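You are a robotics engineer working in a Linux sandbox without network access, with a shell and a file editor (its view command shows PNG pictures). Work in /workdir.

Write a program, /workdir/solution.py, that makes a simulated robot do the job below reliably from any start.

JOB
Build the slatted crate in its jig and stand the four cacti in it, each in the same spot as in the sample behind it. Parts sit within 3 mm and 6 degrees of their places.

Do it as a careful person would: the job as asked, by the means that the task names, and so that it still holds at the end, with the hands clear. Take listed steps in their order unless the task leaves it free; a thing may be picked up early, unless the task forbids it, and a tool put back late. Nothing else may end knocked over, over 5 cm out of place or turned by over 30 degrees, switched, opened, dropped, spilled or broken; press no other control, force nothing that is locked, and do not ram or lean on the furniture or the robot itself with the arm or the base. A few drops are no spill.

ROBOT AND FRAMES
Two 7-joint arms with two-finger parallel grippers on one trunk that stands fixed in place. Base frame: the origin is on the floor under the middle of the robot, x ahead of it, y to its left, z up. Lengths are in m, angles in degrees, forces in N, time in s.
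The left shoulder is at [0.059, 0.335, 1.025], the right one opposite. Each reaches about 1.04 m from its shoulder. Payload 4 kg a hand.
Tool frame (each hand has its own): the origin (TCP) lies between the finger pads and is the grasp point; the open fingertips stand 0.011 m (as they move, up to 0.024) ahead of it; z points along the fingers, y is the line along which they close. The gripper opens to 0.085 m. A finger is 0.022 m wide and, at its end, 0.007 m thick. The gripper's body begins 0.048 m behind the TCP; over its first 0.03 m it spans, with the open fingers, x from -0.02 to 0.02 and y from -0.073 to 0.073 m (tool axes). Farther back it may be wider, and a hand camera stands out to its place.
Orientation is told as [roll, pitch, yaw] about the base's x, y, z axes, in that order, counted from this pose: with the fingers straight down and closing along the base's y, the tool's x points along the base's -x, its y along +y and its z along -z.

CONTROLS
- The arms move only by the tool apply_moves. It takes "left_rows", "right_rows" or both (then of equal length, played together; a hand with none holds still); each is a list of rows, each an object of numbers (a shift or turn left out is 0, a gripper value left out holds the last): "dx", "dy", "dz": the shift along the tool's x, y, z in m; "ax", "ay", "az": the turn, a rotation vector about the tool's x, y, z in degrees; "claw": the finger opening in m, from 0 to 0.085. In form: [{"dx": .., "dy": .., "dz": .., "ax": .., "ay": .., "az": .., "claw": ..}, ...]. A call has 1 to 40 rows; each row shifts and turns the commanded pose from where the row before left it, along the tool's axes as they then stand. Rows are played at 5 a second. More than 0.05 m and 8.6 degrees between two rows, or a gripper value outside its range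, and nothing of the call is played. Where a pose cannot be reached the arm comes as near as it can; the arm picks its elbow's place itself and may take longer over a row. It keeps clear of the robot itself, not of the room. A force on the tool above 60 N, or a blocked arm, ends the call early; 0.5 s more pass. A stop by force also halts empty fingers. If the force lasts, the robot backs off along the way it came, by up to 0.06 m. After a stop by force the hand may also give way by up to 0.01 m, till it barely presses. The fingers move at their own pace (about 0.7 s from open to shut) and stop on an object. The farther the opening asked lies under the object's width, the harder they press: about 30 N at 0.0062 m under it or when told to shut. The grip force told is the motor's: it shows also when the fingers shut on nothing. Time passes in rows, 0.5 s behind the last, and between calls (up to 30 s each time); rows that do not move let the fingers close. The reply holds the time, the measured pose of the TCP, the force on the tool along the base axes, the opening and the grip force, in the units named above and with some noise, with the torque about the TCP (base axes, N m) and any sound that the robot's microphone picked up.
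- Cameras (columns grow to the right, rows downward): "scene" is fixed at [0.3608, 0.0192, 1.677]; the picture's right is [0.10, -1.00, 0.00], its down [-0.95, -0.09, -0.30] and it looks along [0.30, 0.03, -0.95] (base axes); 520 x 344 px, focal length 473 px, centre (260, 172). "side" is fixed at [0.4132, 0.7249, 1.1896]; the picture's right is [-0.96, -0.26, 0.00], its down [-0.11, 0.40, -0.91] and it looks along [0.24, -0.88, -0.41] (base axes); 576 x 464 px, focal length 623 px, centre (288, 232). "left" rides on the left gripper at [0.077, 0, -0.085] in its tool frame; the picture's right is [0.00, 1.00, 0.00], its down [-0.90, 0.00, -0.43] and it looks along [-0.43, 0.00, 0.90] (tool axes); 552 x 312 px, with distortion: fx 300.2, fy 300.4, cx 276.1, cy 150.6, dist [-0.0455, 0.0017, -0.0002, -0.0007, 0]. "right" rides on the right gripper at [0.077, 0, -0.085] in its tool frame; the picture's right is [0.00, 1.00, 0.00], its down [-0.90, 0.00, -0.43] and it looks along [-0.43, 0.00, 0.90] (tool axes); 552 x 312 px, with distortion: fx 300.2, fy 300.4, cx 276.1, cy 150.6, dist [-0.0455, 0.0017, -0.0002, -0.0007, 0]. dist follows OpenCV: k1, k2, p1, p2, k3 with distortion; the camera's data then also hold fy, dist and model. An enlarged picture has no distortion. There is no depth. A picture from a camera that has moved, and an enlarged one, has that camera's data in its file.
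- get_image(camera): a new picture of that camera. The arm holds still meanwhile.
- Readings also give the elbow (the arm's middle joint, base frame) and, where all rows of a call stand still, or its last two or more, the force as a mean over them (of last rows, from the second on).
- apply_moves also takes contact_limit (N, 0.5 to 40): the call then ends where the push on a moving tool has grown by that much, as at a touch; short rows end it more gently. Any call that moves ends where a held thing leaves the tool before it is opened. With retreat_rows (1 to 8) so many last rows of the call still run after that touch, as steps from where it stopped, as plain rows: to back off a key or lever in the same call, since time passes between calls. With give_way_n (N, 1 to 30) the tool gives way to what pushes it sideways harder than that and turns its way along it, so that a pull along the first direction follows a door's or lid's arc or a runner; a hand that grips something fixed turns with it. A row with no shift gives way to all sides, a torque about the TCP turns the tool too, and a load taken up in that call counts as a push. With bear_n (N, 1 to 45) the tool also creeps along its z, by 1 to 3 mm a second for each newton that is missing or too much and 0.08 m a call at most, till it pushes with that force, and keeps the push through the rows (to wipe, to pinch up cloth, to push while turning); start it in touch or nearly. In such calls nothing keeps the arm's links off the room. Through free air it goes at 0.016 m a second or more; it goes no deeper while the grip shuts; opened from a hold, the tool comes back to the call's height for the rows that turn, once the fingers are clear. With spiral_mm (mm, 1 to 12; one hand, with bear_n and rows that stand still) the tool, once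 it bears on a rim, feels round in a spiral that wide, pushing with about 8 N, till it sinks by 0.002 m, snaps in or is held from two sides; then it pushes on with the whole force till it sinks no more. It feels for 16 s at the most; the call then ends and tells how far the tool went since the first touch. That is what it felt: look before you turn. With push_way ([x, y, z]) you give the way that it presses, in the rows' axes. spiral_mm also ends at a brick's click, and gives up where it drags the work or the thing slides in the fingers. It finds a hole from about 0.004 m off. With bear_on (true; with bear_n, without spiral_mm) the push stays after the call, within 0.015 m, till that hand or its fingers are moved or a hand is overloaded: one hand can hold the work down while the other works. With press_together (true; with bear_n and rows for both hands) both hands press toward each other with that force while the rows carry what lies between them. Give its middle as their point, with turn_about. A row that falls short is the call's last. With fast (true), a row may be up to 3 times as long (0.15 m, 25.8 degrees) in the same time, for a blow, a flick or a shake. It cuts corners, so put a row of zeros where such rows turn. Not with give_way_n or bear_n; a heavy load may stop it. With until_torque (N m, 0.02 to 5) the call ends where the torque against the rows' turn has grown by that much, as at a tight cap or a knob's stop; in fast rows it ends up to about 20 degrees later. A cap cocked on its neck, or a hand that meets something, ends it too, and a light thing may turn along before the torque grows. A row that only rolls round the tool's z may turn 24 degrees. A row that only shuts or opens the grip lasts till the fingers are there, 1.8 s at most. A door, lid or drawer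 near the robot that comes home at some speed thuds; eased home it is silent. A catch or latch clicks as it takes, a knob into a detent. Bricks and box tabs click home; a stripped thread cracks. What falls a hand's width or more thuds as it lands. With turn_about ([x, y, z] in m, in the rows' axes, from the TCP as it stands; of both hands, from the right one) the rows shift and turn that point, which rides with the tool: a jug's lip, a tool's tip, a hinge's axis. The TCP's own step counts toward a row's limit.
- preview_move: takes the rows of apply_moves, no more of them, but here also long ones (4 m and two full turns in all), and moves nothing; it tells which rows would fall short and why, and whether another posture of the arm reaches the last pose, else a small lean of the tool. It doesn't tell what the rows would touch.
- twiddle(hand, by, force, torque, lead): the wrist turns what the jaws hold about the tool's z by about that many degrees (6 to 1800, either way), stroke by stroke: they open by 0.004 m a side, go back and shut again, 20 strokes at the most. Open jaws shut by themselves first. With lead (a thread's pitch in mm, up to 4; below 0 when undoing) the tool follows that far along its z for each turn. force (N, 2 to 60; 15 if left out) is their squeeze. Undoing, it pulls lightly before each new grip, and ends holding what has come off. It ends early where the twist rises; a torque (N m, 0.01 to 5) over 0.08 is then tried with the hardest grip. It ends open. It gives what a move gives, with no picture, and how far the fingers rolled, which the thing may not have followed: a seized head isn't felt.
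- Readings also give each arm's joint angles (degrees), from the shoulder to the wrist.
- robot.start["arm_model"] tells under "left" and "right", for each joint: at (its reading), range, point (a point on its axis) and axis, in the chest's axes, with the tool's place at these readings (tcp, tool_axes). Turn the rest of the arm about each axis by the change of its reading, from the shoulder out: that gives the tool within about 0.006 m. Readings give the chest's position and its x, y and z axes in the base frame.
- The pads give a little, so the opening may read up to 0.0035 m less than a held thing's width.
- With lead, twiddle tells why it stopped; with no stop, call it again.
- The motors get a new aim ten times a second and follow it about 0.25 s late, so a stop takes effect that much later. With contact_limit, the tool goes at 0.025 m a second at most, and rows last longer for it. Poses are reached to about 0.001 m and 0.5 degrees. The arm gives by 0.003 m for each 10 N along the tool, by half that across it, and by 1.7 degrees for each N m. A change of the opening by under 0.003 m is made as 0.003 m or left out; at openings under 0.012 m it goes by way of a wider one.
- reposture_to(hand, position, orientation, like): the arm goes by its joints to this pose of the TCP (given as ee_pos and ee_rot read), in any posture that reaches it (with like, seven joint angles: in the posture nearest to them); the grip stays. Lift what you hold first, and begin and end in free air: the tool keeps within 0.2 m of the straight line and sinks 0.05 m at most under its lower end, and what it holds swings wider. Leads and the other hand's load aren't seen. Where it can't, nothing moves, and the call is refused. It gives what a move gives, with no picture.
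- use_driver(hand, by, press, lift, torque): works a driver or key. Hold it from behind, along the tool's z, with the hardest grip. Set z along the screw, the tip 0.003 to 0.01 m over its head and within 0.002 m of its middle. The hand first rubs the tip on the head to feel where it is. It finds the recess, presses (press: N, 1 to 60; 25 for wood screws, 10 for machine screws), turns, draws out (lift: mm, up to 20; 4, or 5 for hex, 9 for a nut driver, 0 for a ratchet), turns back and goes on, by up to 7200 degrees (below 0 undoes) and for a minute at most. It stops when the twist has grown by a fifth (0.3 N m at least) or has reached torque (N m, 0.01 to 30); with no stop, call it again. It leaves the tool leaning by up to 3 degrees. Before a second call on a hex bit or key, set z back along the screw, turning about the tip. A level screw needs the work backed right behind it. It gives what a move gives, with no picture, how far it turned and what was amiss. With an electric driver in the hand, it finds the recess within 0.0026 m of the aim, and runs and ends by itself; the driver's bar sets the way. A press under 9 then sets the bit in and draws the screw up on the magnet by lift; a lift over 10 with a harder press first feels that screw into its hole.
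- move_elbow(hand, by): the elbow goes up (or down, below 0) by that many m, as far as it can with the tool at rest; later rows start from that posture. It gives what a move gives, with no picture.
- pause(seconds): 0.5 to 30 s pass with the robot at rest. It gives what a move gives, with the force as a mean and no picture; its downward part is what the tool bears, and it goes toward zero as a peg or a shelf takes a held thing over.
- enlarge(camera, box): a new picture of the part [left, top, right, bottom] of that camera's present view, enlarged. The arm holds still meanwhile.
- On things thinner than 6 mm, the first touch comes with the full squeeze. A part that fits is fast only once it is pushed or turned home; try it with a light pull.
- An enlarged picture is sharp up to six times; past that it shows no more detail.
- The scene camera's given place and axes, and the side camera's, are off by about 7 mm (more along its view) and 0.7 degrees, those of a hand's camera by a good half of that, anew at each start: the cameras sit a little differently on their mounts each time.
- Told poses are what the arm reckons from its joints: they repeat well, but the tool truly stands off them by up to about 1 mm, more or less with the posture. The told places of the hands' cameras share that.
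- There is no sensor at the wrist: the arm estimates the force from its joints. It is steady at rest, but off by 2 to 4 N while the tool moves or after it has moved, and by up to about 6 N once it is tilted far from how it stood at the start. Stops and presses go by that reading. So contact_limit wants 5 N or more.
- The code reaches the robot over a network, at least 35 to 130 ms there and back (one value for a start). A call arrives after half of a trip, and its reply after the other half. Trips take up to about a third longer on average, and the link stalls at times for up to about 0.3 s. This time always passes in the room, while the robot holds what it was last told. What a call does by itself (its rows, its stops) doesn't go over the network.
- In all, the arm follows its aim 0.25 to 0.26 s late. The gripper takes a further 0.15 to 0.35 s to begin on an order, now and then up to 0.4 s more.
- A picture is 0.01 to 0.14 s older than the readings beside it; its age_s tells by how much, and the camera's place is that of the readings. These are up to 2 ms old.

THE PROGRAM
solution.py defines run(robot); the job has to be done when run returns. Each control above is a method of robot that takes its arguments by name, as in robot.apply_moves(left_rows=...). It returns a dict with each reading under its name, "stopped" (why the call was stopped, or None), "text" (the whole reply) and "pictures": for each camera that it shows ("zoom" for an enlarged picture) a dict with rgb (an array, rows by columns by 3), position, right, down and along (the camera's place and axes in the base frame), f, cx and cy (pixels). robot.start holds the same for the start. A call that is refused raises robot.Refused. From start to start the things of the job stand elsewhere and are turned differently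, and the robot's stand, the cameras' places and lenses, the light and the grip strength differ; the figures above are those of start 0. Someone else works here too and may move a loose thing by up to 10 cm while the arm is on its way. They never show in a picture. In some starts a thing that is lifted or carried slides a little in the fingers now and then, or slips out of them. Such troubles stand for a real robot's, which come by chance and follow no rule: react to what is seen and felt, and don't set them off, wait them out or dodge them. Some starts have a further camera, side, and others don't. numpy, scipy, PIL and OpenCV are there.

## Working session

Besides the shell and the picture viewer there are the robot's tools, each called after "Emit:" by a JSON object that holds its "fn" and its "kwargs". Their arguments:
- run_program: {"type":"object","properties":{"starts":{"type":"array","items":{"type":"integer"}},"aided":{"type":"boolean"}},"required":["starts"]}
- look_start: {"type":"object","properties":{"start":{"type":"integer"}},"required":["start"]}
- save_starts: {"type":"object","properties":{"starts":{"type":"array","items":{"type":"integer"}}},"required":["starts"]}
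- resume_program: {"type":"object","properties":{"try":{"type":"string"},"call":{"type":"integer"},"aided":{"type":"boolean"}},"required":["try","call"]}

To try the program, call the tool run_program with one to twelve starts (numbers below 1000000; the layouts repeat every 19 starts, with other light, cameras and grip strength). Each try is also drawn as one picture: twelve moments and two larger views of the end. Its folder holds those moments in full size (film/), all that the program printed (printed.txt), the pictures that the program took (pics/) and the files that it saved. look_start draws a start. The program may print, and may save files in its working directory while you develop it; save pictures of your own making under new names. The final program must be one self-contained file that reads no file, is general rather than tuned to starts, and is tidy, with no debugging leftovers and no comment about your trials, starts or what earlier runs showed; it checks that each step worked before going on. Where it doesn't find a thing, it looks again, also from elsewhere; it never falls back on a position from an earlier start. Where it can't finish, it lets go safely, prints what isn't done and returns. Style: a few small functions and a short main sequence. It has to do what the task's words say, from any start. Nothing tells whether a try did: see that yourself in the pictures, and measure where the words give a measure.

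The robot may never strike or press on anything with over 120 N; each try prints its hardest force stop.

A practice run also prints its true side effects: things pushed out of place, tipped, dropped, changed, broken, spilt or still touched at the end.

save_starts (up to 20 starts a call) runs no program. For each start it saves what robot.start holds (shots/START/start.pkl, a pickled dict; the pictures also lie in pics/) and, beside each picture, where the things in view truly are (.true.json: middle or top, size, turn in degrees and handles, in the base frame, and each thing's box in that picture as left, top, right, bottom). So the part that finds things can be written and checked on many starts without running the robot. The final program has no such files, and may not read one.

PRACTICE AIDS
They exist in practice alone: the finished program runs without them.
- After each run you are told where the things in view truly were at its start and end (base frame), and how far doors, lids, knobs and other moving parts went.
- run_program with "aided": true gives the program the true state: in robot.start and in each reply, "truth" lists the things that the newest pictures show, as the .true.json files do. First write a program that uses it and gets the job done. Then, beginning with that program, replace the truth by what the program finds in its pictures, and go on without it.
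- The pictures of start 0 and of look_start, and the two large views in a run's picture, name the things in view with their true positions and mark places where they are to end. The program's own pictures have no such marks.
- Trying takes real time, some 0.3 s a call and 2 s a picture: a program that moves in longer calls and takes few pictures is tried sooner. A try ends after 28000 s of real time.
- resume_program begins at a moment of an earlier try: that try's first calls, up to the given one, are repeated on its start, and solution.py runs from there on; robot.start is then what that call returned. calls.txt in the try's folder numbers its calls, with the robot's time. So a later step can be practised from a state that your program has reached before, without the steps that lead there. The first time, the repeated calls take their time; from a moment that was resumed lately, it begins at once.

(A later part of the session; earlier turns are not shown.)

Emit:
{"fn": "run_program", "kwargs": {"starts": [209,210,211,212,213,214,215,216,217,218]}}

```text
start 209: the program ran to its end; ended at 1261 s after 753 calls; force stops 0; side effects: none; picture: runs/048_start209/film.png
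truly, at the start (base frame, m): slatted crate side middle [0.727, -0.185, 0.769], turned -90.0 degrees; slatted crate side middle [0.775, -0.185, 0.769], turned -90.0 degrees; eared end slat middle [0.626, 0.231, 0.744], turned -90.0 degrees; eared end slat middle [0.626, 0.195, 0.744], turned -90.0 degrees; eared end slat middle [0.626, 0.159, 0.744], turned -90.0 degrees; eared end slat middle [0.74, 0.231, 0.744], turned -90.0 degrees; eared end slat middle [0.74, 0.195, 0.744], turned -90.0 degrees; eared end slat middle [0.74, 0.159, 0.744], turned -90.0 degrees; big potted barrel cactus middle [0.558, -0.084, 0.76], turned -106.0 degrees; big potted cluster cactus middle [0.678, -0.165, 0.77], turned 129.0 degrees; big potted saguaro cactus middle [0.88, -0.151, 0.777], turned -108.0 degrees; big potted column cactus middle [0.685, -0.226, 0.772], turned 46.0 degrees; dresser shelf middle [0.601, 0.385, 0.748], turned -90.0 degrees; dresser cornice middle [0.537, 0.4, 0.739], turned -90.0 degrees; crate floor middle [0.678, 0.01, 0.742], turned -90.0 degrees; dresser shelf middle [0.659, 0.385, 0.748], turned -90.0 degrees
truly, at the end (base frame, m): slatted crate side middle [0.634, 0.009, 0.773], turned 90.0 degrees; slatted crate side middle [0.722, 0.009, 0.773], turned -90.0 degrees; eared end slat middle [0.678, -0.049, 0.795], turned -90.0 degrees; eared end slat middle [0.678, -0.049, 0.776], turned -90.0 degrees; eared end slat middle [0.678, -0.049, 0.757], turned -90.0 degrees; eared end slat middle [0.678, 0.067, 0.795], turned -90.0 degrees; eared end slat middle [0.678, 0.067, 0.776], turned -90.0 degrees; eared end slat middle [0.678, 0.067, 0.757], turned -90.0 degrees; big potted barrel cactus middle [0.66, 0.032, 0.769], turned -86.0 degrees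; big potted cluster cactus middle [0.66, -0.015, 0.779], turned 124.0 degrees; big potted saguaro cactus middle [0.696, 0.031, 0.786], turned -178.0 degrees; big potted column cactus middle [0.695, -0.014, 0.781], turned 63.0 degrees; dresser cornice middle [0.537, 0.4, 0.739], turned -90.0 degrees; dresser shelf middle [0.601, 0.385, 0.748], turned -90.0 degrees; dresser shelf middle [0.659, 0.385, 0.748], turned -90.0 degrees; plate rack middle [0.74, 0.385, 0.787], turned -90.0 degrees

start 210: the program ran to its end; ended at 1888 s after 1154 calls; force stops 0; side effects: none; picture: runs/048_start210/film.png
truly, at the start (base frame, m): slatted crate side middle [0.727, -0.285, 0.769], turned -90.0 degrees; slatted crate side middle [0.775, -0.285, 0.769], turned -90.0 degrees; eared end slat middle [0.626, 0.131, 0.744], turned -90.0 degrees; eared end slat middle [0.626, 0.095, 0.744], turned -90.0 degrees; eared end slat middle [0.626, 0.059, 0.744], turned -90.0 degrees; eared end slat middle [0.74, 0.131, 0.744], turned -90.0 degrees; eared end slat middle [0.74, 0.095, 0.744], turned -90.0 degrees; eared end slat middle [0.74, 0.059, 0.744], turned -90.0 degrees; big potted barrel cactus middle [0.543, -0.143, 0.76], turned -61.0 degrees; big potted cluster cactus middle [0.539, -0.093, 0.77], turned -15.0 degrees; big potted saguaro cactus middle [0.893, -0.32, 0.777], turned -150.0 degrees; big potted column cactus middle [0.526, -0.022, 0.772], turned 58.0 degrees; crate floor middle [0.678, -0.09, 0.742], turned -90.0 degrees; dresser cornice middle [0.537, 0.3, 0.739], turned -90.0 degrees; dresser shelf middle [0.601, 0.285, 0.748], turned -90.0 degrees; dresser shelf middle [0.659, 0.285, 0.748], turned -90.0 degrees
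truly, at the end (base frame, m): slatted crate side middle [0.634, -0.09, 0.773], turned 90.0 degrees; slatted crate side middle [0.723, -0.091, 0.773], turned -90.0 degrees; eared end slat middle [0.679, -0.148, 0.795], turned -90.0 degrees; eared end slat middle [0.679, -0.148, 0.776], turned -90.0 degrees; eared end slat middle [0.679, -0.148, 0.757], turned -90.0 degrees; eared end slat middle [0.679, -0.033, 0.795], turned -90.0 degrees; eared end slat middle [0.679, -0.033, 0.776], turned -90.0 degrees; eared end slat middle [0.679, -0.033, 0.757], turned -90.0 degrees; big potted barrel cactus middle [0.661, -0.067, 0.769], turned -55.0 degrees; big potted cluster cactus middle [0.661, -0.114, 0.779], turned 0.0 degrees; big potted saguaro cactus middle [0.697, -0.069, 0.786], turned 146.0 degrees; big potted column cactus middle [0.695, -0.113, 0.781], turned 54.0 degrees; dresser cornice middle [0.537, 0.3, 0.739], turned -90.0 degrees; dresser shelf middle [0.601, 0.285, 0.748], turned -90.0 degrees; dresser base middle [0.668, 0.475, 0.765], turned -90.0 degrees; dresser shelf middle [0.659, 0.285, 0.748], turned -90.0 degrees
saguaro cactus: it is not where it was seen
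saguaro cactus: it is not where it was seen

start 211: the program ran to its end; ended at 2261 s after 1900 calls; force stops 0; side effects: none; picture: runs/048_start211/film.png
truly, at the start (base frame, m): slatted crate side middle [0.727, -0.185, 0.769], turned -90.0 degrees; slatted crate side middle [0.775, -0.185, 0.769], turned -90.0 degrees; eared end slat middle [0.626, 0.231, 0.744], turned -90.0 degrees; eared end slat middle [0.626, 0.195, 0.744], turned -90.0 degrees; eared end slat middle [0.626, 0.159, 0.744], turned -90.0 degrees; eared end slat middle [0.74, 0.231, 0.744], turned -90.0 degrees; eared end slat middle [0.74, 0.195, 0.744], turned -90.0 degrees; eared end slat middle [0.74, 0.159, 0.744], turned -90.0 degrees; big potted barrel cactus middle [0.522, -0.071, 0.76], turned -165.0 degrees; big potted cluster cactus middle [0.744, 0.125, 0.77], turned -147.0 degrees; big potted saguaro cactus middle [0.869, -0.119, 0.777], turned -65.0 degrees; big potted column cactus middle [0.623, -0.226, 0.772], turned 62.0 degrees; dresser cornice middle [0.537, 0.4, 0.739], turned -90.0 degrees; dresser shelf middle [0.601, 0.385, 0.748], turned -90.0 degrees; dresser shelf middle [0.659, 0.385, 0.748], turned -90.0 degrees; plate rack middle [0.74, 0.385, 0.787], turned -90.0 degrees
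truly, at the end (base frame, m): slatted crate side middle [0.634, 0.009, 0.773], turned 90.0 degrees; slatted crate side middle [0.72, 0.009, 0.774], turned -90.0 degrees; eared end slat middle [0.626, 0.231, 0.744], turned -90.0 degrees; eared end slat middle [0.626, 0.195, 0.744], turned -90.0 degrees; eared end slat middle [0.624, 0.159, 0.744], turned -90.0 degrees; eared end slat middle [0.74, 0.231, 0.744], turned -90.0 degrees; eared end slat middle [0.74, 0.195, 0.744], turned -90.0 degrees; eared end slat middle [0.74, 0.159, 0.744], turned -90.0 degrees; big potted barrel cactus middle [0.522, -0.071, 0.76], turned -165.0 degrees; big potted cluster cactus middle [0.744, 0.125, 0.77], turned -147.0 degrees; big potted saguaro cactus middle [0.869, -0.119, 0.777], turned -65.0 degrees; big potted column cactus middle [0.623, -0.226, 0.772], turned 62.0 degrees; dresser cornice middle [0.537, 0.4, 0.739], turned -90.0 degrees; dresser shelf middle [0.601, 0.385, 0.748], turned -90.0 degrees; dresser shelf middle [0.659, 0.385, 0.748], turned -90.0 degrees; plate rack middle [0.74, 0.385, 0.787], turned -90.0 degrees
end slat: it has turned too far in the fingers
end slat: it will not go in
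end slat: it will not go in
end slat: it has turned too far in the fingers
end slat: it has turned too far in the fingers
end slat: it has turned too far in the fingers
end slat: it will not go in
end slat: it has turned too far in the fingers
end slat: it has turned too far in the fingers
end slat: it has turned too far in the fingers
end slat: it has turned too far in the fingers
end slat: it will not go in
Stopped, as the end slat could not be put in its place. Not done: end slat, end slat, end slat, end slat, end slat, end slat, barrel cactus, column cactus, cluster cactus, saguaro cactus.

start 212: the program ran to its end; ended at 1213 s after 744 calls; force stops 0; side effects: none; picture: runs/048_start212/film.png
truly, at the start (base frame, m): slatted crate side middle [0.727, -0.135, 0.769], turned -90.0 degrees; slatted crate side middle [0.775, -0.135, 0.769], turned -90.0 degrees; eared end slat middle [0.626, 0.281, 0.744], turned -90.0 degrees; eared end slat middle [0.626, 0.245, 0.744], turned -90.0 degrees; eared end slat middle [0.626, 0.209, 0.744], turned -90.0 degrees; eared end slat middle [0.74, 0.281, 0.744], turned -90.0 degrees; eared end slat middle [0.74, 0.245, 0.744], turned -90.0 degrees; eared end slat middle [0.74, 0.209, 0.744], turned -90.0 degrees; big potted barrel cactus middle [0.529, -0.147, 0.76], turned -141.0 degrees; big potted cluster cactus middle [0.644, -0.049, 0.77], turned -152.0 degrees; big potted saguaro cactus middle [0.528, 0.032, 0.777], turned -56.0 degrees; big potted column cactus middle [0.521, 0.162, 0.772], turned -138.0 degrees; dresser shelf middle [0.601, 0.435, 0.748], turned -90.0 degrees; dresser cornice middle [0.537, 0.45, 0.739], turned -90.0 degrees; dresser shelf middle [0.659, 0.435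, 0.748], turned -90.0 degrees; plate rack middle [0.74, 0.435, 0.787], turned -90.0 degrees
truly, at the end (base frame, m): slatted crate side middle [0.634, 0.06, 0.773], turned 90.0 degrees; slatted crate side middle [0.722, 0.059, 0.773], turned -90.0 degrees; eared end slat middle [0.679, 0.001, 0.795], turned -90.0 degrees; eared end slat middle [0.678, 0.001, 0.776], turned -90.0 degrees; eared end slat middle [0.678, 0.001, 0.757], turned -90.0 degrees; eared end slat middle [0.679, 0.117, 0.795], turned -90.0 degrees; eared end slat middle [0.679, 0.117, 0.776], turned -90.0 degrees; eared end slat middle [0.679, 0.117, 0.757], turned -90.0 degrees; big potted barrel cactus middle [0.661, 0.083, 0.769], turned -133.0 degrees; big potted cluster cactus middle [0.661, 0.037, 0.779], turned -93.0 degrees; big potted saguaro cactus middle [0.697, 0.081, 0.786], turned -30.0 degrees; big potted column cactus middle [0.696, 0.036, 0.781], turned -118.0 degrees; dresser cornice middle [0.537, 0.45, 0.739], turned -90.0 degrees; dresser shelf middle [0.601, 0.435, 0.748], turned -90.0 degrees; dresser shelf middle [0.659, 0.435, 0.748], turned -90.0 degrees; plate rack middle [0.74, 0.435, 0.787], turned -90.0 degrees

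start 213: the program ran to its end; ended at 1198 s after 749 calls; force stops 0; side effects: none; picture: runs/048_start213/film.png
truly, at the start (base frame, m): slatted crate side middle [0.726, -0.235, 0.769], turned -90.0 degrees; slatted crate side middle [0.774, -0.235, 0.769], turned -90.0 degrees; eared end slat middle [0.626, 0.181, 0.744], turned -90.0 degrees; eared end slat middle [0.626, 0.145, 0.744], turned -90.0 degrees; eared end slat middle [0.626, 0.109, 0.744], turned -90.0 degrees; eared end slat middle [0.74, 0.181, 0.744], turned -90.0 degrees; eared end slat middle [0.74, 0.145, 0.744], turned -90.0 degrees; eared end slat middle [0.74, 0.109, 0.744], turned -90.0 degrees; big potted barrel cactus middle [0.639, -0.251, 0.76], turned -42.0 degrees; big potted cluster cactus middle [0.559, -0.261, 0.77], turned 113.0 degrees; big potted saguaro cactus middle [0.588, -0.169, 0.777], turned -29.0 degrees; big potted column cactus middle [0.914, -0.162, 0.772], turned -148.0 degrees; dresser cornice middle [0.537, 0.35, 0.739], turned -90.0 degrees; dresser shelf middle [0.601, 0.335, 0.748], turned -90.0 degrees; dresser shelf middle [0.659, 0.335, 0.748], turned -90.0 degrees; plate rack middle [0.74, 0.335, 0.787], turned -90.0 degrees
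truly, at the end (base frame, m): slatted crate side middle [0.634, -0.04, 0.773], turned 90.0 degrees; slatted crate side middle [0.722, -0.04, 0.773], turned -90.0 degrees; eared end slat middle [0.678, -0.098, 0.795], turned -90.0 degrees; eared end slat middle [0.678, -0.098, 0.776], turned -90.0 degrees; eared end slat middle [0.679, -0.097, 0.757], turned -90.0 degrees; eared end slat middle [0.679, 0.018, 0.795], turned -90.0 degrees; eared end slat middle [0.678, 0.018, 0.776], turned -90.0 degrees; eared end slat middle [0.679, 0.018, 0.757], turned -90.0 degrees; big potted barrel cactus middle [0.66, -0.016, 0.769], turned -69.0 degrees; big potted cluster cactus middle [0.66, -0.062, 0.779], turned 129.0 degrees; big potted saguaro cactus middle [0.695, -0.016, 0.786], turned -37.0 degrees; big potted column cactus middle [0.696, -0.064, 0.781], turned -174.0 degrees; dresser cornice middle [0.537, 0.35, 0.739], turned -90.0 degrees; dresser shelf middle [0.601, 0.335, 0.748], turned -90.0 degrees; dresser shelf middle [0.659, 0.335, 0.748], turned -90.0 degrees; dresser base middle [0.668, 0.525, 0.765], turned -90.0 degrees
side: it slipped out of the fingers

start 214: the program ran to its end; ended at 1259 s after 771 calls; force stops 0; side effects: none; picture: runs/048_start214/film.png
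truly, at the start (base frame, m): slatted crate side middle [0.726, -0.135, 0.769], turned -90.0 degrees; slatted crate side middle [0.774, -0.135, 0.769], turned -90.0 degrees; eared end slat middle [0.626, 0.281, 0.744], turned -90.0 degrees; eared end slat middle [0.626, 0.245, 0.744], turned -90.0 degrees; eared end slat middle [0.626, 0.209, 0.744], turned -90.0 degrees; eared end slat middle [0.74, 0.281, 0.744], turned -90.0 degrees; eared end slat middle [0.74, 0.245, 0.744], turned -90.0 degrees; eared end slat middle [0.74, 0.209, 0.744], turned -90.0 degrees; big potted barrel cactus middle [0.599, -0.036, 0.76], turned -99.0 degrees; big potted cluster cactus middle [0.542, -0.222, 0.77], turned -105.0 degrees; big potted saguaro cactus middle [0.536, -0.162, 0.777], turned -160.0 degrees; big potted column cactus middle [0.611, 0.174, 0.772], turned 138.0 degrees; dresser shelf middle [0.601, 0.435, 0.748], turned -90.0 degrees; dresser cornice middle [0.537, 0.45, 0.739], turned -90.0 degrees; dresser shelf middle [0.659, 0.435, 0.748], turned -90.0 degrees; plate rack middle [0.74, 0.435, 0.787], turned -90.0 degrees
truly, at the end (base frame, m): slatted crate side middle [0.635, 0.059, 0.773], turned 90.0 degrees; slatted crate side middle [0.723, 0.059, 0.773], turned -90.0 degrees; eared end slat middle [0.679, 0.001, 0.795], turned -90.0 degrees; eared end slat middle [0.679, 0.001, 0.776], turned -90.0 degrees; eared end slat middle [0.679, 0.001, 0.757], turned -90.0 degrees; eared end slat middle [0.679, 0.117, 0.795], turned -90.0 degrees; eared end slat middle [0.679, 0.117, 0.776], turned -90.0 degrees; eared end slat middle [0.679, 0.117, 0.757], turned -90.0 degrees; big potted barrel cactus middle [0.662, 0.083, 0.769], turned -110.0 degrees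; big potted cluster cactus middle [0.662, 0.036, 0.779], turned -57.0 degrees; big potted saguaro cactus middle [0.697, 0.081, 0.786], turned 146.0 degrees; big potted column cactus middle [0.697, 0.036, 0.781], turned 113.0 degrees; dresser cornice middle [0.537, 0.45, 0.739], turned -90.0 degrees; dresser shelf middle [0.601, 0.435, 0.748], turned -90.0 degrees; dresser shelf middle [0.659, 0.435, 0.748], turned -90.0 degrees; plate rack middle [0.74, 0.435, 0.787], turned -90.0 degrees

start 215: the program ran to its end; ended at 1186 s after 758 calls; force stops 0; side effects: none; picture: runs/048_start215/film.png
truly, at the start (base frame, m): slatted crate side middle [0.726, -0.235, 0.769], turned -90.0 degrees; slatted crate side middle [0.774, -0.235, 0.769], turned -90.0 degrees; eared end slat middle [0.626, 0.181, 0.744], turned -90.0 degrees; eared end slat middle [0.626, 0.145, 0.744], turned -90.0 degrees; eared end slat middle [0.626, 0.109, 0.744], turned -90.0 degrees; eared end slat middle [0.74, 0.181, 0.744], turned -90.0 degrees; eared end slat middle [0.74, 0.145, 0.744], turned -90.0 degrees; eared end slat middle [0.74, 0.109, 0.744], turned -90.0 degrees; big potted barrel cactus middle [0.761, -0.087, 0.76], turned -64.0 degrees; big potted cluster cactus middle [0.625, -0.25, 0.77], turned 29.0 degrees; big potted saguaro cactus middle [0.507, -0.221, 0.777], turned 47.0 degrees; big potted column cactus middle [0.567, -0.017, 0.772], turned -119.0 degrees; dresser cornice middle [0.537, 0.35, 0.739], turned -90.0 degrees; dresser shelf middle [0.601, 0.335, 0.748], turned -90.0 degrees; dresser shelf middle [0.659, 0.335, 0.748], turned -90.0 degrees; plate rack middle [0.74, 0.335, 0.787], turned -90.0 degrees
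truly, at the end (base frame, m): slatted crate side middle [0.635, -0.04, 0.773], turned 90.0 degrees; slatted crate side middle [0.723, -0.04, 0.773], turned -90.0 degrees; eared end slat middle [0.679, -0.098, 0.795], turned -90.0 degrees; eared end slat middle [0.678, -0.098, 0.776], turned -90.0 degrees; eared end slat middle [0.679, -0.098, 0.757], turned -90.0 degrees; eared end slat middle [0.679, 0.018, 0.795], turned -90.0 degrees; eared end slat middle [0.679, 0.018, 0.776], turned -90.0 degrees; eared end slat middle [0.679, 0.018, 0.757], turned -90.0 degrees; big potted barrel cactus middle [0.661, -0.017, 0.769], turned -69.0 degrees; big potted cluster cactus middle [0.661, -0.062, 0.779], turned 1.0 degrees; big potted saguaro cactus middle [0.695, -0.017, 0.786], turned 3.0 degrees; big potted column cactus middle [0.697, -0.062, 0.781], turned -124.0 degrees; dresser cornice middle [0.537, 0.35, 0.739], turned -90.0 degrees; dresser shelf middle [0.601, 0.335, 0.748], turned -90.0 degrees; dresser shelf middle [0.659, 0.335, 0.748], turned -90.0 degrees; dresser base middle [0.668, 0.525, 0.765], turned -90.0 degrees

start 216: the program ran to its end; ended at 1208 s after 731 calls; force stops 0; side effects: none; picture: runs/048_start216/film.png
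truly, at the start (base frame, m): slatted crate side middle [0.726, -0.235, 0.769], turned -90.0 degrees; slatted crate side middle [0.774, -0.235, 0.769], turned -90.0 degrees; eared end slat middle [0.626, 0.181, 0.744], turned -90.0 degrees; eared end slat middle [0.626, 0.145, 0.744], turned -90.0 degrees; eared end slat middle [0.626, 0.109, 0.744], turned -90.0 degrees; eared end slat middle [0.74, 0.181, 0.744], turned -90.0 degrees; eared end slat middle [0.74, 0.145, 0.744], turned -90.0 degrees; eared end slat middle [0.74, 0.109, 0.744], turned -90.0 degrees; big potted barrel cactus middle [0.529, -0.092, 0.76], turned 3.0 degrees; big potted cluster cactus middle [0.653, -0.175, 0.77], turned -149.0 degrees; big potted saguaro cactus middle [0.519, -0.031, 0.777], turned -167.0 degrees; big potted column cactus middle [0.566, 0.031, 0.772], turned -39.0 degrees; dresser cornice middle [0.537, 0.35, 0.739], turned -90.0 degrees; dresser shelf middle [0.601, 0.335, 0.748], turned -90.0 degrees; crate floor middle [0.678, -0.04, 0.742], turned -90.0 degrees; dresser shelf middle [0.659, 0.335, 0.748], turned -90.0 degrees
truly, at the end (base frame, m): slatted crate side middle [0.634, -0.04, 0.773], turned 90.0 degrees; slatted crate side middle [0.723, -0.04, 0.773], turned -90.0 degrees; eared end slat middle [0.679, -0.098, 0.795], turned -90.0 degrees; eared end slat middle [0.679, -0.098, 0.776], turned -90.0 degrees; eared end slat middle [0.678, -0.098, 0.757], turned -90.0 degrees; eared end slat middle [0.679, 0.018, 0.795], turned -90.0 degrees; eared end slat middle [0.679, 0.018, 0.776], turned -91.0 degrees; eared end slat middle [0.679, 0.018, 0.757], turned -90.0 degrees; big potted barrel cactus middle [0.662, -0.017, 0.769], turned 6.0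 degrees; big potted cluster cactus middle [0.661, -0.064, 0.779], turned 177.0 degrees; big potted saguaro cactus middle [0.695, -0.018, 0.786], turned -179.0 degrees; big potted column cactus middle [0.695, -0.063, 0.781], turned -34.0 degrees; dresser cornice middle [0.537, 0.35, 0.739], turned -90.0 degrees; dresser shelf middle [0.601, 0.335, 0.748], turned -90.0 degrees; dresser shelf middle [0.659, 0.335, 0.748], turned -90.0 degrees; dresser base middle [0.668, 0.525, 0.765], turned -90.0 degrees

start 217: the program ran to its end; ended at 1319 s after 804 calls; force stops 0; side effects: none; picture: runs/048_start217/film.png
truly, at the start (base frame, m): slatted crate side middle [0.726, -0.185, 0.769], turned -90.0 degrees; slatted crate side middle [0.774, -0.185, 0.769], turned -90.0 degrees; eared end slat middle [0.626, 0.231, 0.744], turned -90.0 degrees; eared end slat middle [0.626, 0.195, 0.744], turned -90.0 degrees; eared end slat middle [0.626, 0.159, 0.744], turned -90.0 degrees; eared end slat middle [0.74, 0.231, 0.744], turned -90.0 degrees; eared end slat middle [0.74, 0.195, 0.744], turned -90.0 degrees; eared end slat middle [0.74, 0.159, 0.744], turned -90.0 degrees; big potted barrel cactus middle [0.635, -0.131, 0.76], turned -179.0 degrees; big potted cluster cactus middle [0.617, 0.126, 0.77], turned -68.0 degrees; big potted saguaro cactus middle [0.533, 0.009, 0.777], turned 163.0 degrees; big potted column cactus middle [0.572, -0.192, 0.772], turned 77.0 degrees; dresser cornice middle [0.537, 0.4, 0.739], turned -90.0 degrees; dresser shelf middle [0.601, 0.385, 0.748], turned -90.0 degrees; dresser shelf middle [0.659, 0.385, 0.748], turned -90.0 degrees; plate rack middle [0.74, 0.385, 0.787], turned -90.0 degrees
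truly, at the end (base frame, m): slatted crate side middle [0.635, 0.01, 0.773], turned 90.0 degrees; slatted crate side middle [0.723, 0.01, 0.773], turned -90.0 degrees; eared end slat middle [0.679, -0.048, 0.795], turned -90.0 degrees; eared end slat middle [0.679, -0.048, 0.776], turned -90.0 degrees; eared end slat middle [0.679, -0.048, 0.757], turned -90.0 degrees; eared end slat middle [0.679, 0.068, 0.795], turned -90.0 degrees; eared end slat middle [0.679, 0.068, 0.776], turned -90.0 degrees; eared end slat middle [0.679, 0.068, 0.757], turned -90.0 degrees; big potted barrel cactus middle [0.662, 0.034, 0.769], turned -170.0 degrees; big potted cluster cactus middle [0.662, -0.012, 0.779], turned -99.0 degrees; big potted saguaro cactus middle [0.696, 0.033, 0.786], turned 149.0 degrees; big potted column cactus middle [0.696, -0.012, 0.781], turned 91.0 degrees; dresser cornice middle [0.537, 0.4, 0.739], turned -90.0 degrees; dresser shelf middle [0.601, 0.385, 0.748], turned -90.0 degrees; dresser shelf middle [0.659, 0.385, 0.748], turned -90.0 degrees; plate rack middle [0.74, 0.385, 0.787], turned -90.0 degrees
side: it slipped out of the fingers

start 218: the program ran to its end; ended at 1312 s after 771 calls; force stops 0; side effects: none; picture: runs/048_start218/film.png
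truly, at the start (base frame, m): slatted crate side middle [0.726, -0.235, 0.769], turned -90.0 degrees; slatted crate side middle [0.774, -0.235, 0.769], turned -90.0 degrees; eared end slat middle [0.626, 0.181, 0.744], turned -90.0 degrees; eared end slat middle [0.626, 0.145, 0.744], turned -90.0 degrees; eared end slat middle [0.626, 0.109, 0.744], turned -90.0 degrees; eared end slat middle [0.74, 0.181, 0.744], turned -90.0 degrees; eared end slat middle [0.74, 0.145, 0.744], turned -90.0 degrees; eared end slat middle [0.74, 0.109, 0.744], turned -90.0 degrees; big potted barrel cactus middle [0.584, -0.305, 0.76], turned -123.0 degrees; big potted cluster cactus middle [0.571, -0.186, 0.77], turned -105.0 degrees; big potted saguaro cactus middle [0.814, -0.275, 0.777], turned -178.0 degrees; big potted column cactus middle [0.547, 0.017, 0.772], turned -18.0 degrees; dresser cornice middle [0.537, 0.35, 0.739], turned -90.0 degrees; crate floor middle [0.678, -0.04, 0.742], turned -90.0 degrees; dresser shelf middle [0.601, 0.335, 0.748], turned -90.0 degrees; dresser shelf middle [0.659, 0.335, 0.748], turned -90.0 degrees
truly, at the end (base frame, m): slatted crate side middle [0.635, -0.04, 0.773], turned 90.0 degrees; slatted crate side middle [0.723, -0.04, 0.773], turned -90.0 degrees; eared end slat middle [0.679, -0.098, 0.795], turned -90.0 degrees; eared end slat middle [0.679, -0.098, 0.776], turned -90.0 degrees; eared end slat middle [0.679, -0.098, 0.757], turned -90.0 degrees; eared end slat middle [0.679, 0.018, 0.795], turned -90.0 degrees; eared end slat middle [0.678, 0.018, 0.776], turned -90.0 degrees; eared end slat middle [0.678, 0.018, 0.757], turned -90.0 degrees; big potted barrel cactus middle [0.661, -0.017, 0.769], turned -140.0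 degrees; big potted cluster cactus middle [0.661, -0.063, 0.779], turned -112.0 degrees; big potted saguaro cactus middle [0.695, -0.017, 0.786], turned 176.0 degrees; big potted column cactus middle [0.697, -0.063, 0.781], turned -26.0 degrees; dresser cornice middle [0.537, 0.35, 0.739], turned -90.0 degrees; dresser shelf middle [0.601, 0.335, 0.748], turned -90.0 degrees; dresser shelf middle [0.659, 0.335, 0.748], turned -90.0 degrees; dresser base middle [0.668, 0.525, 0.765], turned -90.0 degrees
```

```bash
cd /workdir && ls runs/048_start211 runs/048_start211/film | head -40 && ls runs/048_start211/pics | wc -l && head -c 1500 runs/048_start211/calls.txt && cat src/z_debug.py
```

```text
runs/048_start211:
calls.txt
film
film.png
pics
printed.txt
solution.py

runs/048_start211/film:
00_0s.png
01_50s.png
02_128s.png
03_209s.png
04_329s.png
05_512s.png
06_779s.png
07_959s.png
08_1184s.png
09_1459s.png
10_1995s.png
11_2261s.png
1048
1 1.0 s apply_moves
2 2.6 s apply_moves
3 3.6 s apply_moves
4 5.8 s apply_moves
5 6.8 s apply_moves
6 9.1 s apply_moves
7 10.1 s apply_moves
8 11.1 s apply_moves
9 13.9 s apply_moves
10 14.9 s apply_moves
11 16.0 s pause
12 16.1 s enlarge
13 17.2 s pause
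14 17.3 s enlarge
15 18.5 s apply_moves
16 20.7 s apply_moves
17 23.1 s apply_moves
18 24.2 s pause
19 24.3 s enlarge
20 28.4 s apply_moves
21 29.5 s pause
22 29.6 s enlarge
23 35.9 s apply_moves
24 37.0 s pause
25 37.1 s enlarge
26 41.4 s apply_moves
27 42.5 s pause
28 42.6 s enlarge
29 44.5 s apply_moves
30 50.3 s apply_moves
31 53.5 s reposture_to
32 57.3 s apply_moves
33 58.4 s pause
34 58.5 s enlarge
35 62.6 s apply_moves
36 63.7 s pause
37 63.8 s enlarge
38 70.1 s apply_moves
39 71.2 s pause
40 71.3 s enlarge
41 75.5 s apply_moves
42 76.6 s pause
43 76.7 s enlarge
44 78.6 s apply_moves
45 84.4 s apply_moves
46 86.8 s reposture_to
47 87.8 s apply_moves
48 90.0 s apply_moves
49 91.0 s apply_moves
50 92.1 s apply_moves
51 94.9 s apply_moves
52 95.9 s apply_moves
53 97.0 s pause
54 97.1 s enlarge
55 98.2 s pause
56 98.3 s enlarge
57 99.4 s apply_moves
58 101.8 s apply_moves
59 102.8 s apply_moves
60 103.8 s apply_moves
61 106.2 s apply_moves
62 107.2 s apply_moves
63 108.3 s pause
64 108.4 s enlarge
65 109.6 s pause
66 109.7 s enlarge
67 111.0 s apply_moves
68 113.5 s apply_moves
69 114.5 s apply_moves
70 115.5 s apply_moves
71 118.0 s apply_moves
72 119.0 s apply_moves
73 120.1 s pause
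74 120.2 s enlarge
75 121.4 s pause
7

# ======== debug wrapper (not part of the final file)
import pickle, time, traceback, os
_log = open('log.txt', 'w'); _n = [0]; _truth = {}; _t = [0.0]; _pic = [0]
np.set_printoptions(precision=1, suppress=True, linewidth=200)
def LOG(*a):
    print('%5.0f' % _t[0], *a, file=_log); _log.flush()
def _six(p): return np.r_[p[:3, 3], angles(p)]
class _Robot:
    def __init__(s, r): s.r = r; s.start = r.start; s.Refused = r.Refused; s.calls = 0; s.note(r.start)
    def note(s, o):
        if 'time' in o: _t[0] = o['time']
        if 'truth' in o:
            _truth['now'] = o['truth']
            for x in o['truth']:
                if 'cactus' in x['name']:
                    c = 1000 * np.array(x['centre']); old = _truth.get(x['name']); _truth[x['name']] = c
                    if old is not None and norm(old - c) > 4 and x['foot_top_z'][0] < 0.735: LOG('MOVED', x['name'], old, c, 'tilt', x['tilt'])
    def __getattr__(s, name):
        def call(**k):
            try: o = getattr(s.r, name)(**k)
            except Exception as e:
                LOG('REFUSED', name, str(e)[:300]); raise
            s.calls += 1; s.note(o); _pic[0] = s.calls
            if name not in ('enlarge', 'pause'):
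                h = 'left' if 'left_rows' in k or k.get('hand') == 'left' else 'right'
                head = ' | '.join(l for l in o['text'].split('\n') if l.strip() and not l.startswith(('time', 'left_', 'right_', 'chest', 'left joints', 'right joints')))
                if name != 'apply_moves' or o['stopped'] or 'contact_limit' in k or 'claw' in k[h + '_rows'][0] and 'dx' not in k[h + '_rows'][0] or len(head) > 60:
                    LOG('  #%d' % s.calls, name[:5], h[0], k.get('contact_limit', ''), (1000 * np.array(o[h + '_ee_pos'])), 'F', o[h + '_wrist_force'], 'w %.1f' % (1000 * o[h + '_gripper_width']), 'g', o[h + '_grasp_force'], o['stopped'] or '', head[:400], o[h + '_joint angles'] if 'reach' in head else '')
            return o
        return call
_View = View.__init__
def _vi(s, *a):
    _View(s, *a); s.id = _pic[0]; s._hands = a[2]
View.__init__ = _vi
def _dump(v): return dict(id=v.id, told=v.told, pose=v.pose.copy(), f=v.f, centre=v.centre, free=np.packbits(v.free), hands=v._hands, screens=v.screens)
_rec = []; _extra = []
_locate = locate
def locate(views, model, guess, spread, pivot=None):
    t = time.time(); pose, score = _locate(views, model, guess, spread, pivot)
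    import sys
    f = sys._getframe(1); who = f.f_code.co_name
    if who == '<listcomp>' and f.f_back.f_code.co_name != 'fit_cactus': f = f.f_back; who = f.f_code.co_name
    if who == 'fit_held': who = 'measure'
    if who == 'standing': f = f.f_back; who = f.f_code.co_name if f.f_code.co_name != '<listcomp>' else 'fit_standing'
    if who not in ('fit_cactus', 'calibrate', 'fit_standing', 'fit_fallen') and f.f_back.f_code.co_name != 'fit_cactus':
        part = f.f_locals.get('part'); part = f.f_locals.get('side', part); isp = part is not None and model in (part.model, part.outline, part.shape)
        pv = guess if pivot is None else pivot
        extra = ''
        if isp and 'now' in _truth:
            mid = carry(pose, [(0, 0, 0)])[0]; key = part.name.split()[0] if 'cactus' in part.name else part.name
            c = [x for x in _truth['now'] if key in x['name'] and 'dresser' not in x['name']]
            if c:
                x = min(c, key=lambda x: norm(1000 * np.array(x['centre'][:2]) - mid[:2]))
                extra = 'true %s top %.0f yaw %s tilt %s' % (1000 * np.array(x['centre']), 1000 * x['foot_top_z'][1], x['yaw'], x['tilt'])
        LOG('  L%d' % len(_rec), who[:7], [v.id for v in views], part.name if isp else 'marks', 'd', _six(inv(pv) @ pose @ inv(guess) @ pv), '%.2f' % score, _six(pose) if isp else '', extra)
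        _rec.append(dict(views=[_dump(v) for v in views], guess=guess, pose=pose, spread=spread, pivot=pivot, name=part.name if isp else 'marks',
                         traces=[(tr[0].id, tr[0].pixels(carry(pose, tr[2])).astype('f4')) for tr in traced(views, model, pose)], truth=_truth.get('now')))
    return pose, score
_fit = fit_cactus; _fits = []
def fit_cactus(views, kind, spot, w):
    name = [k for k in KINDS if KINDS[k] is kind][0]
    r = _fit(views, kind, spot, w); r[1] > 0.4 and LOG('  fit', [v.id for v in views], spot[:2], name, _six(r[0])[[0, 1, 5]], '%.2f' % r[1])
    _fits.append(dict(views=[_dump(v) for v in views], spot=spot, name=name, truth=_truth.get('now'))); return r
_best = best_plan
def best_plan(hands, part, *a, **k):
    t = time.time(); p = _best(hands, part, *a, **k)
    LOG('plan', part.name, *(('%.1f' % p.cost, p.hand.name, p.hand.turn_of(part.pose @ p.grip.pose), p.hand.turn_of(p.goal @ p.grip.pose), p.grip.width, p.goal[:3, 3]) if p else [None]), '%.1fs' % (time.time() - t)); return p
_resc = Job.best_rescue
def _resc2(job, part, place):
    global best_plan
    t = time.time(); keep = best_plan; best_plan = _best; r = _resc(job, part, place); best_plan = keep
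    if r and r[2].hand is r[0]: LOG('rescue direct', r[0].name, 'w', r[1].width, _six(part.pose @ r[1].pose), 'to', _six(r[2].goal @ r[1].pose))
    elif r:
        m = meeting(r[0], r[1], r[2].grip, place)[0]
        LOG('rescue', r[0].name, 'w', r[1].width, _six(part.pose @ r[1].pose), 'meet', _six(m @ r[1].pose), _six(m @ r[2].grip.pose), '%.1fs' % (time.time() - t))
    else: LOG('rescue None')
    return r
Job.best_rescue = _resc2
def _near(part, p):
    key = part.name.split()[0] if 'cactus' in part.name else part.name
    c = [x for x in _truth.get('now', []) if key in x['name'] and 'dresser' not in x['name']]
    if not c or p is None: return ''
    x = min(c, key=lambda x: norm(1000 * np.array(x['centre']) - (p @ part.middle)[:3, 3]))
    return 'mid %s tilt %.0f true %s tilt %s' % ((p @ part.middle)[:3, 3], np.degrees(np.arccos(np.clip(p[2, 2], -1, 1))), 1000 * np.array(x['centre']), x['tilt'])
def _wrapfit(name):
    f = globals()[name]
    def g(views, part, guess):
        p, s = f(views, part, guess); LOG('fallen', name[4:], 'X%d' % len(_extra), part.name, (guess @ part.middle)[:3, 3], _near(part, p), '%.2f' % s)
        _extra.append(dict(name=part.name, how=name, guess=guess, spot=(guess @ part.middle)[:3, 3], pose=p, views=[_dump(v) for v in views], truth=_truth.get('now'))); return p, s
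    globals()[name] = g
_wrapfit('fit_fallen')
_leads = Job.leads
def _leads2(s, part):
    _extra.append(dict(name=part.name, how='leads', scan=[_dump(v) for v in s.views], earlier=[_dump(v) for v in s.before if hasattr(v, 'id')], first=[_dump(v) for v in s.first_views if hasattr(v, 'id')], truth=_truth.get('now'), state=pickle.dumps(_state(s))))
    LOG('leads X%d' % (len(_extra) - 1), [(x['name'][-10:], x['centre'], x['tilt']) for x in _truth.get('now', []) if x['tilt'] > 3 and 'dresser' not in x['name']])
    return _leads(s, part)
Job.leads = _leads2
def _wrap(name):
    f = globals()[name]
    def g(*a):
        r = f(*a); LOG(name, *[(_six(x) if getattr(x, 'shape', 0) == (4, 4) else x) for x in (r if isinstance(r, tuple) else [r])]); return r
    globals()[name] = g
for _k in ('find_fixture', 'find_sample', 'best_order', 'calibrate'): _wrap(_k)
_print = print
def print(*a, **k):
    _print(*a, **k)
    if 'file' not in k: LOG('PRINT', *a)
import copy
_states = {}
def _bare(r): return {k: v for k, v in r.items() if k not in ('pictures', 'truth')}
def _state(job):
    hs = []
    for h in job.hands:
        lens = copy.copy(h.lens); lens.rgb = lens.shades = lens.colours = lens.free = None; lens.white = lens.white.astype('u1') * 0
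        hs.append(dict(name=h.name, reading=_bare(h.reading), side=h.side, aim=h.aim, shoulder=h.shoulder, mount=h.mount, camera=h.camera, lens=dict(lens.__dict__)))
    return dict(hands=hs, start=_bare(job.hands[0].robot.start), crate=job.crate, sample=job.sample,
                parts=[(type(p).__name__, p.name, p.pose, p.seat, p.done) for p in job.parts], fixtures=job.fixtures)
_go_at = Job.go_at
def _go(s, part):
    if 'views' not in _states: _states['views'] = pickle.dumps([(cv2.imencode('.jpg', v.rgb.astype('u1'), [1, 97])[1].tobytes(), _dump(v)) for v in s.first_views])
    n = s.hands[0].robot.calls; _states[n] = pickle.dumps(_state(s)); LOG('state', n, part.name)
    return _go_at(s, part)
Job.go_at = _go
def _restore(robot, blob):
    st = pickle.loads(blob); job = Job.__new__(Job); robot.start = st['start']; robot.calls = _CALL; job.hands = []
    for d in st['hands']:
        h = Hand.__new__(Hand); h.__dict__.update(d); h.robot = robot; h.load = None
        h.lens = View.__new__(View); h.lens.__dict__.update(d['lens']); job.hands.append(h)
    job.hands = tuple(job.hands); job.hands[0].other, job.hands[1].other = job.hands[::-1]
    job.crate, job.sample, job.views, job.parts, job.fixtures = st['crate'], st['sample'], [], [], st.get('fixtures'); job.first_views = []
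    for jpg, v in pickle.loads(_VIEWS) if '_VIEWS' in globals() else []:
        t = v['told']; job.first_views.append(View(dict(rgb=cv2.imdecode(np.frombuffer(jpg, 'u1'), 1), right=t[:3, 0], down=t[:3, 1], along=t[:3, 2], position=t[:3, 3] / 1000, f=v['f'], cx=v['centre'][0] + .5, cy=v['centre'][1] + .5), inv(t) @ v['pose'], v['hands']))
    job.views = job.first_views; job.before = []
    if job.first_views and job.first_views[0].pose[0, 3] > job.first_views[2].pose[0, 3]: job.first_views = job.first_views[2:] + job.first_views[:2]
    for cls, name, pose, seat, done in st['parts']:
        p = Cactus(name.split()[0], seat) if cls == 'Cactus' else globals()[cls](name, pose, seat)
        p.pose, p.done = pose, done; job.parts.append(p)
    if job.fixtures is None:
        y = job.crate[1, 3]; job.fixtures = [shifted(job.crate, JIG_BULK), shifted(frame(683, y + 185, TABLE), SLAT_RACK_BULK), shifted(frame(752, y - 195, TABLE), SIDE_RACK_BULK)]
    return job
_run = run
def run(robot):
    t = time.time()
    try: _run(_Robot(robot))
    except Exception:
        LOG(traceback.format_exc()); raise
    finally:
        pickle.dump(dict(rec=_rec, fits=_fits, states=_states, extra=_extra), open('rec.pkl', 'wb')); LOG('real time %.0f' % (time.time() - t))
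_end = _run
def _run(robot):
    _end(robot)
    seen = {}
    for r in _rec:
        for x in r['truth'] or []:
            if 'side' in x['name'] or 'floor' in x['name']: seen[(x['name'], x['centre'][0] > 0.68 and 'side' in x['name'])] = x
    LOG('END', [(x['name'][-5:], x['centre'], x['tilt']) for x in seen.values()])
```

View /workdir/runs/048_start211/film.png

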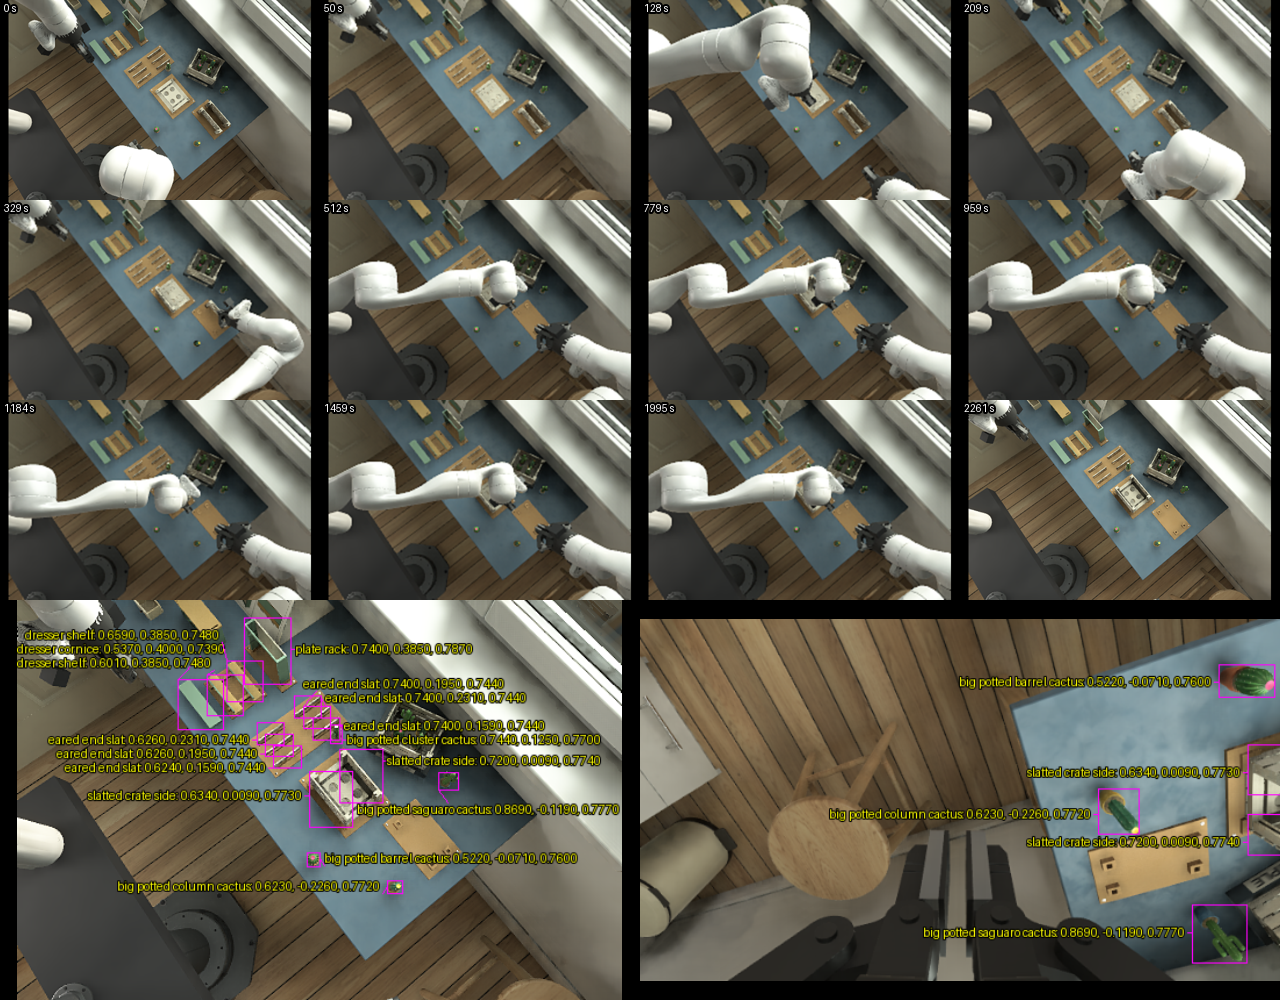

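```bash
cd /workdir && awk '$2>255 && $2<520' runs/048_start211/calls.txt | awk '{printf "%s:%s:%s ", $1,$2,substr($4,1,3)}'; echo; ls runs/048_start211/pics | sed -n 1,200p | grep png | tr '\n' ' '
```

```text
181:257.1:app 182:258.7:app 183:260.3:app 184:262.3:app 185:264.3:app 186:270.2:app 187:272.4:app 188:273.4:app 189:276.4:app 190:277.4:app 191:278.5:pau 192:278.8:enl 193:279.9:pau 194:280.0:enl 195:281.9:app 196:283.3:app 197:285.5:app 198:286.9:app 199:288.5:app 200:289.6:pau 201:289.7:enl 202:290.9:pau 203:290.9:enl 204:292.1:app 205:295.1:app 206:296.3:app 207:298.1:app 208:306.3:app 209:307.3:app 210:308.4:pau 211:308.5:enl 212:309.6:pau 213:309.7:enl 214:310.8:app 215:313.4:app 216:314.4:app 217:318.4:app 218:320.2:app 219:321.3:pau 220:321.4:enl 221:322.5:app 222:325.5:app 223:327.1:app 224:328.9:app 225:331.1:app 226:333.4:app 227:335.6:app 228:337.8:app 229:338.8:app 230:342.4:app 231:343.4:app 232:344.5:pau 233:344.6:enl 234:345.7:pau 235:345.8:enl 236:347.7:app 237:349.8:app 238:352.1:app 239:354.3:app 240:355.9:app 241:357.0:pau 242:357.1:enl 243:358.2:pau 244:358.4:enl 245:359.6:app 246:363.0:app 247:364.2:app 248:365.3:pau 249:365.4:enl 250:366.5:app 251:369.3:app 252:371.1:app 253:372.5:app 254:374.5:app 255:375.5:app 256:379.1:app 257:380.1:app 258:381.2:pau 259:381.3:enl 260:382.4:pau 261:382.5:enl 262:383.7:app 263:387.1:app 264:388.6:app 265:389.8:pau 266:389.9:enl 267:390.9:app 268:393.7:app 269:395.3:app 270:396.8:app 271:398.8:app 272:399.8:app 273:403.9:app 274:405.0:app 275:406.1:pau 276:406.2:enl 277:407.3:pau 278:407.4:enl 279:409.2:app 280:412.0:app 281:413.0:app 282:414.6:app 283:418.6:app 284:419.6:app 285:420.7:pau 286:420.8:enl 287:422.0:pau 288:422.1:enl 289:423.2:app 290:425.4:app 291:426.4:app 292:432.4:app 293:434.8:app 294:435.9:pau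 295:436.0:enl 296:437.1:app 297:439.5:app 298:440.9:app 299:442.7:app 300:444.3:app 301:446.5:app 302:448.9:app 303:450.5:app 304:451.6:app 305:460.0:app 306:461.0:app 307:462.1:pau 308:462.2:enl 309:463.3:pau 310:463.4:enl 311:464.9:app 312:466.7:app 313:467.9:app 314:469.0:pau 315:469.1:enl 316:470.3:pau 317:470.4:enl 318:471.8:app 319:473.0:pau 320:473.1:enl 321:474.2:pau 322:474.3:enl 323:475.9:app 324:477.7:app 325:478.9:app 326:480.1:pau 327:480.1:enl 328:481.3:pau 329:481.4:enl 330:482.8:app 331:483.9:pau 332:484.0:enl 333:485.2:pau 334:485.3:enl 335:486.9:app 336:488.6:app 337:489.8:app 338:490.9:pau 339:491.1:enl 340:492.2:pau 341:492.3:enl 342:493.7:app 343:494.9:pau 344:495.0:enl 345:496.1:pau 346:496.2:enl 347:497.6:app 348:499.5:app 349:500.7:app 350:501.8:pau 351:501.9:enl 352:503.1:pau 353:503.2:enl 354:504.6:app 355:505.7:pau 356:505.8:enl 357:507.0:pau 358:507.1:enl 359:508.7:app 360:510.5:app 361:511.7:app 362:512.9:pau 363:513.0:enl 364:514.1:pau 365:514.2:enl 366:515.6:app 367:516.8:pau 368:516.9:enl 369:518.0:pau 370:518.1:enl 371:519.8:app 
000_left.png 000_right.png 000_scene.png 000_side.png 014_zoom.png 017_zoom.png 023_zoom.png 027_zoom.png 031_zoom.png 035_zoom.png 043_zoom.png 047_zoom.png 051_zoom.png 055_zoom.png 069_zoom.png 071_zoom.png 081_zoom.png 083_zoom.png 093_zoom.png 095_zoom.png 1001_zoom.png 1004_zoom.png 1006_zoom.png 1012_zoom.png 1014_zoom.png 1017_zoom.png 1019_zoom.png 1022_zoom.png 1024_zoom.png 1028_zoom.png 1030_zoom.png 1035_zoom.png 1037_zoom.png 1040_zoom.png 1042_zoom.png 1045_zoom.png 1047_zoom.png 104_zoom.png 1052_zoom.png 1054_zoom.png 1057_zoom.png 1059_zoom.png 1065_zoom.png 1067_zoom.png 106_zoom.png 1072_zoom.png 1074_zoom.png 1086_zoom.png 1099_zoom.png 1101_zoom.png 1107_zoom.png 1109_zoom.png 1114_zoom.png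 1116_zoom.png 1119_zoom.png 1121_zoom.png 1124_zoom.png 1126_zoom.png 1132_zoom.png 1134_zoom.png 1140_zoom.png 1142_zoom.png 1153_zoom.png 115_zoom.png 1166_zoom.png 1168_zoom.png 1173_zoom.png 1175_zoom.png 1178_zoom.png 1180_zoom.png 1183_zoom.png 1186_zoom.png 118_zoom.png 1191_zoom.png 1193_zoom.png 1196_zoom.png 1198_zoom.png 1201_zoom.png 1203_zoom.png 1208_zoom.png 1210_zoom.png 1213_zoom.png 1215_zoom.png 1220_zoom.png 1222_zoom.png 1225_zoom.png 1227_zoom.png 122_zoom.png 1232_zoom.png 1234_zoom.png 1237_zoom.png 1239_zoom.png 1244_zoom.png 1246_zoom.png 1249_zoom.png 124_zoom.png 1251_zoom.png 1256_zoom.png 1258_zoom.png 1261_zoom.png 
```

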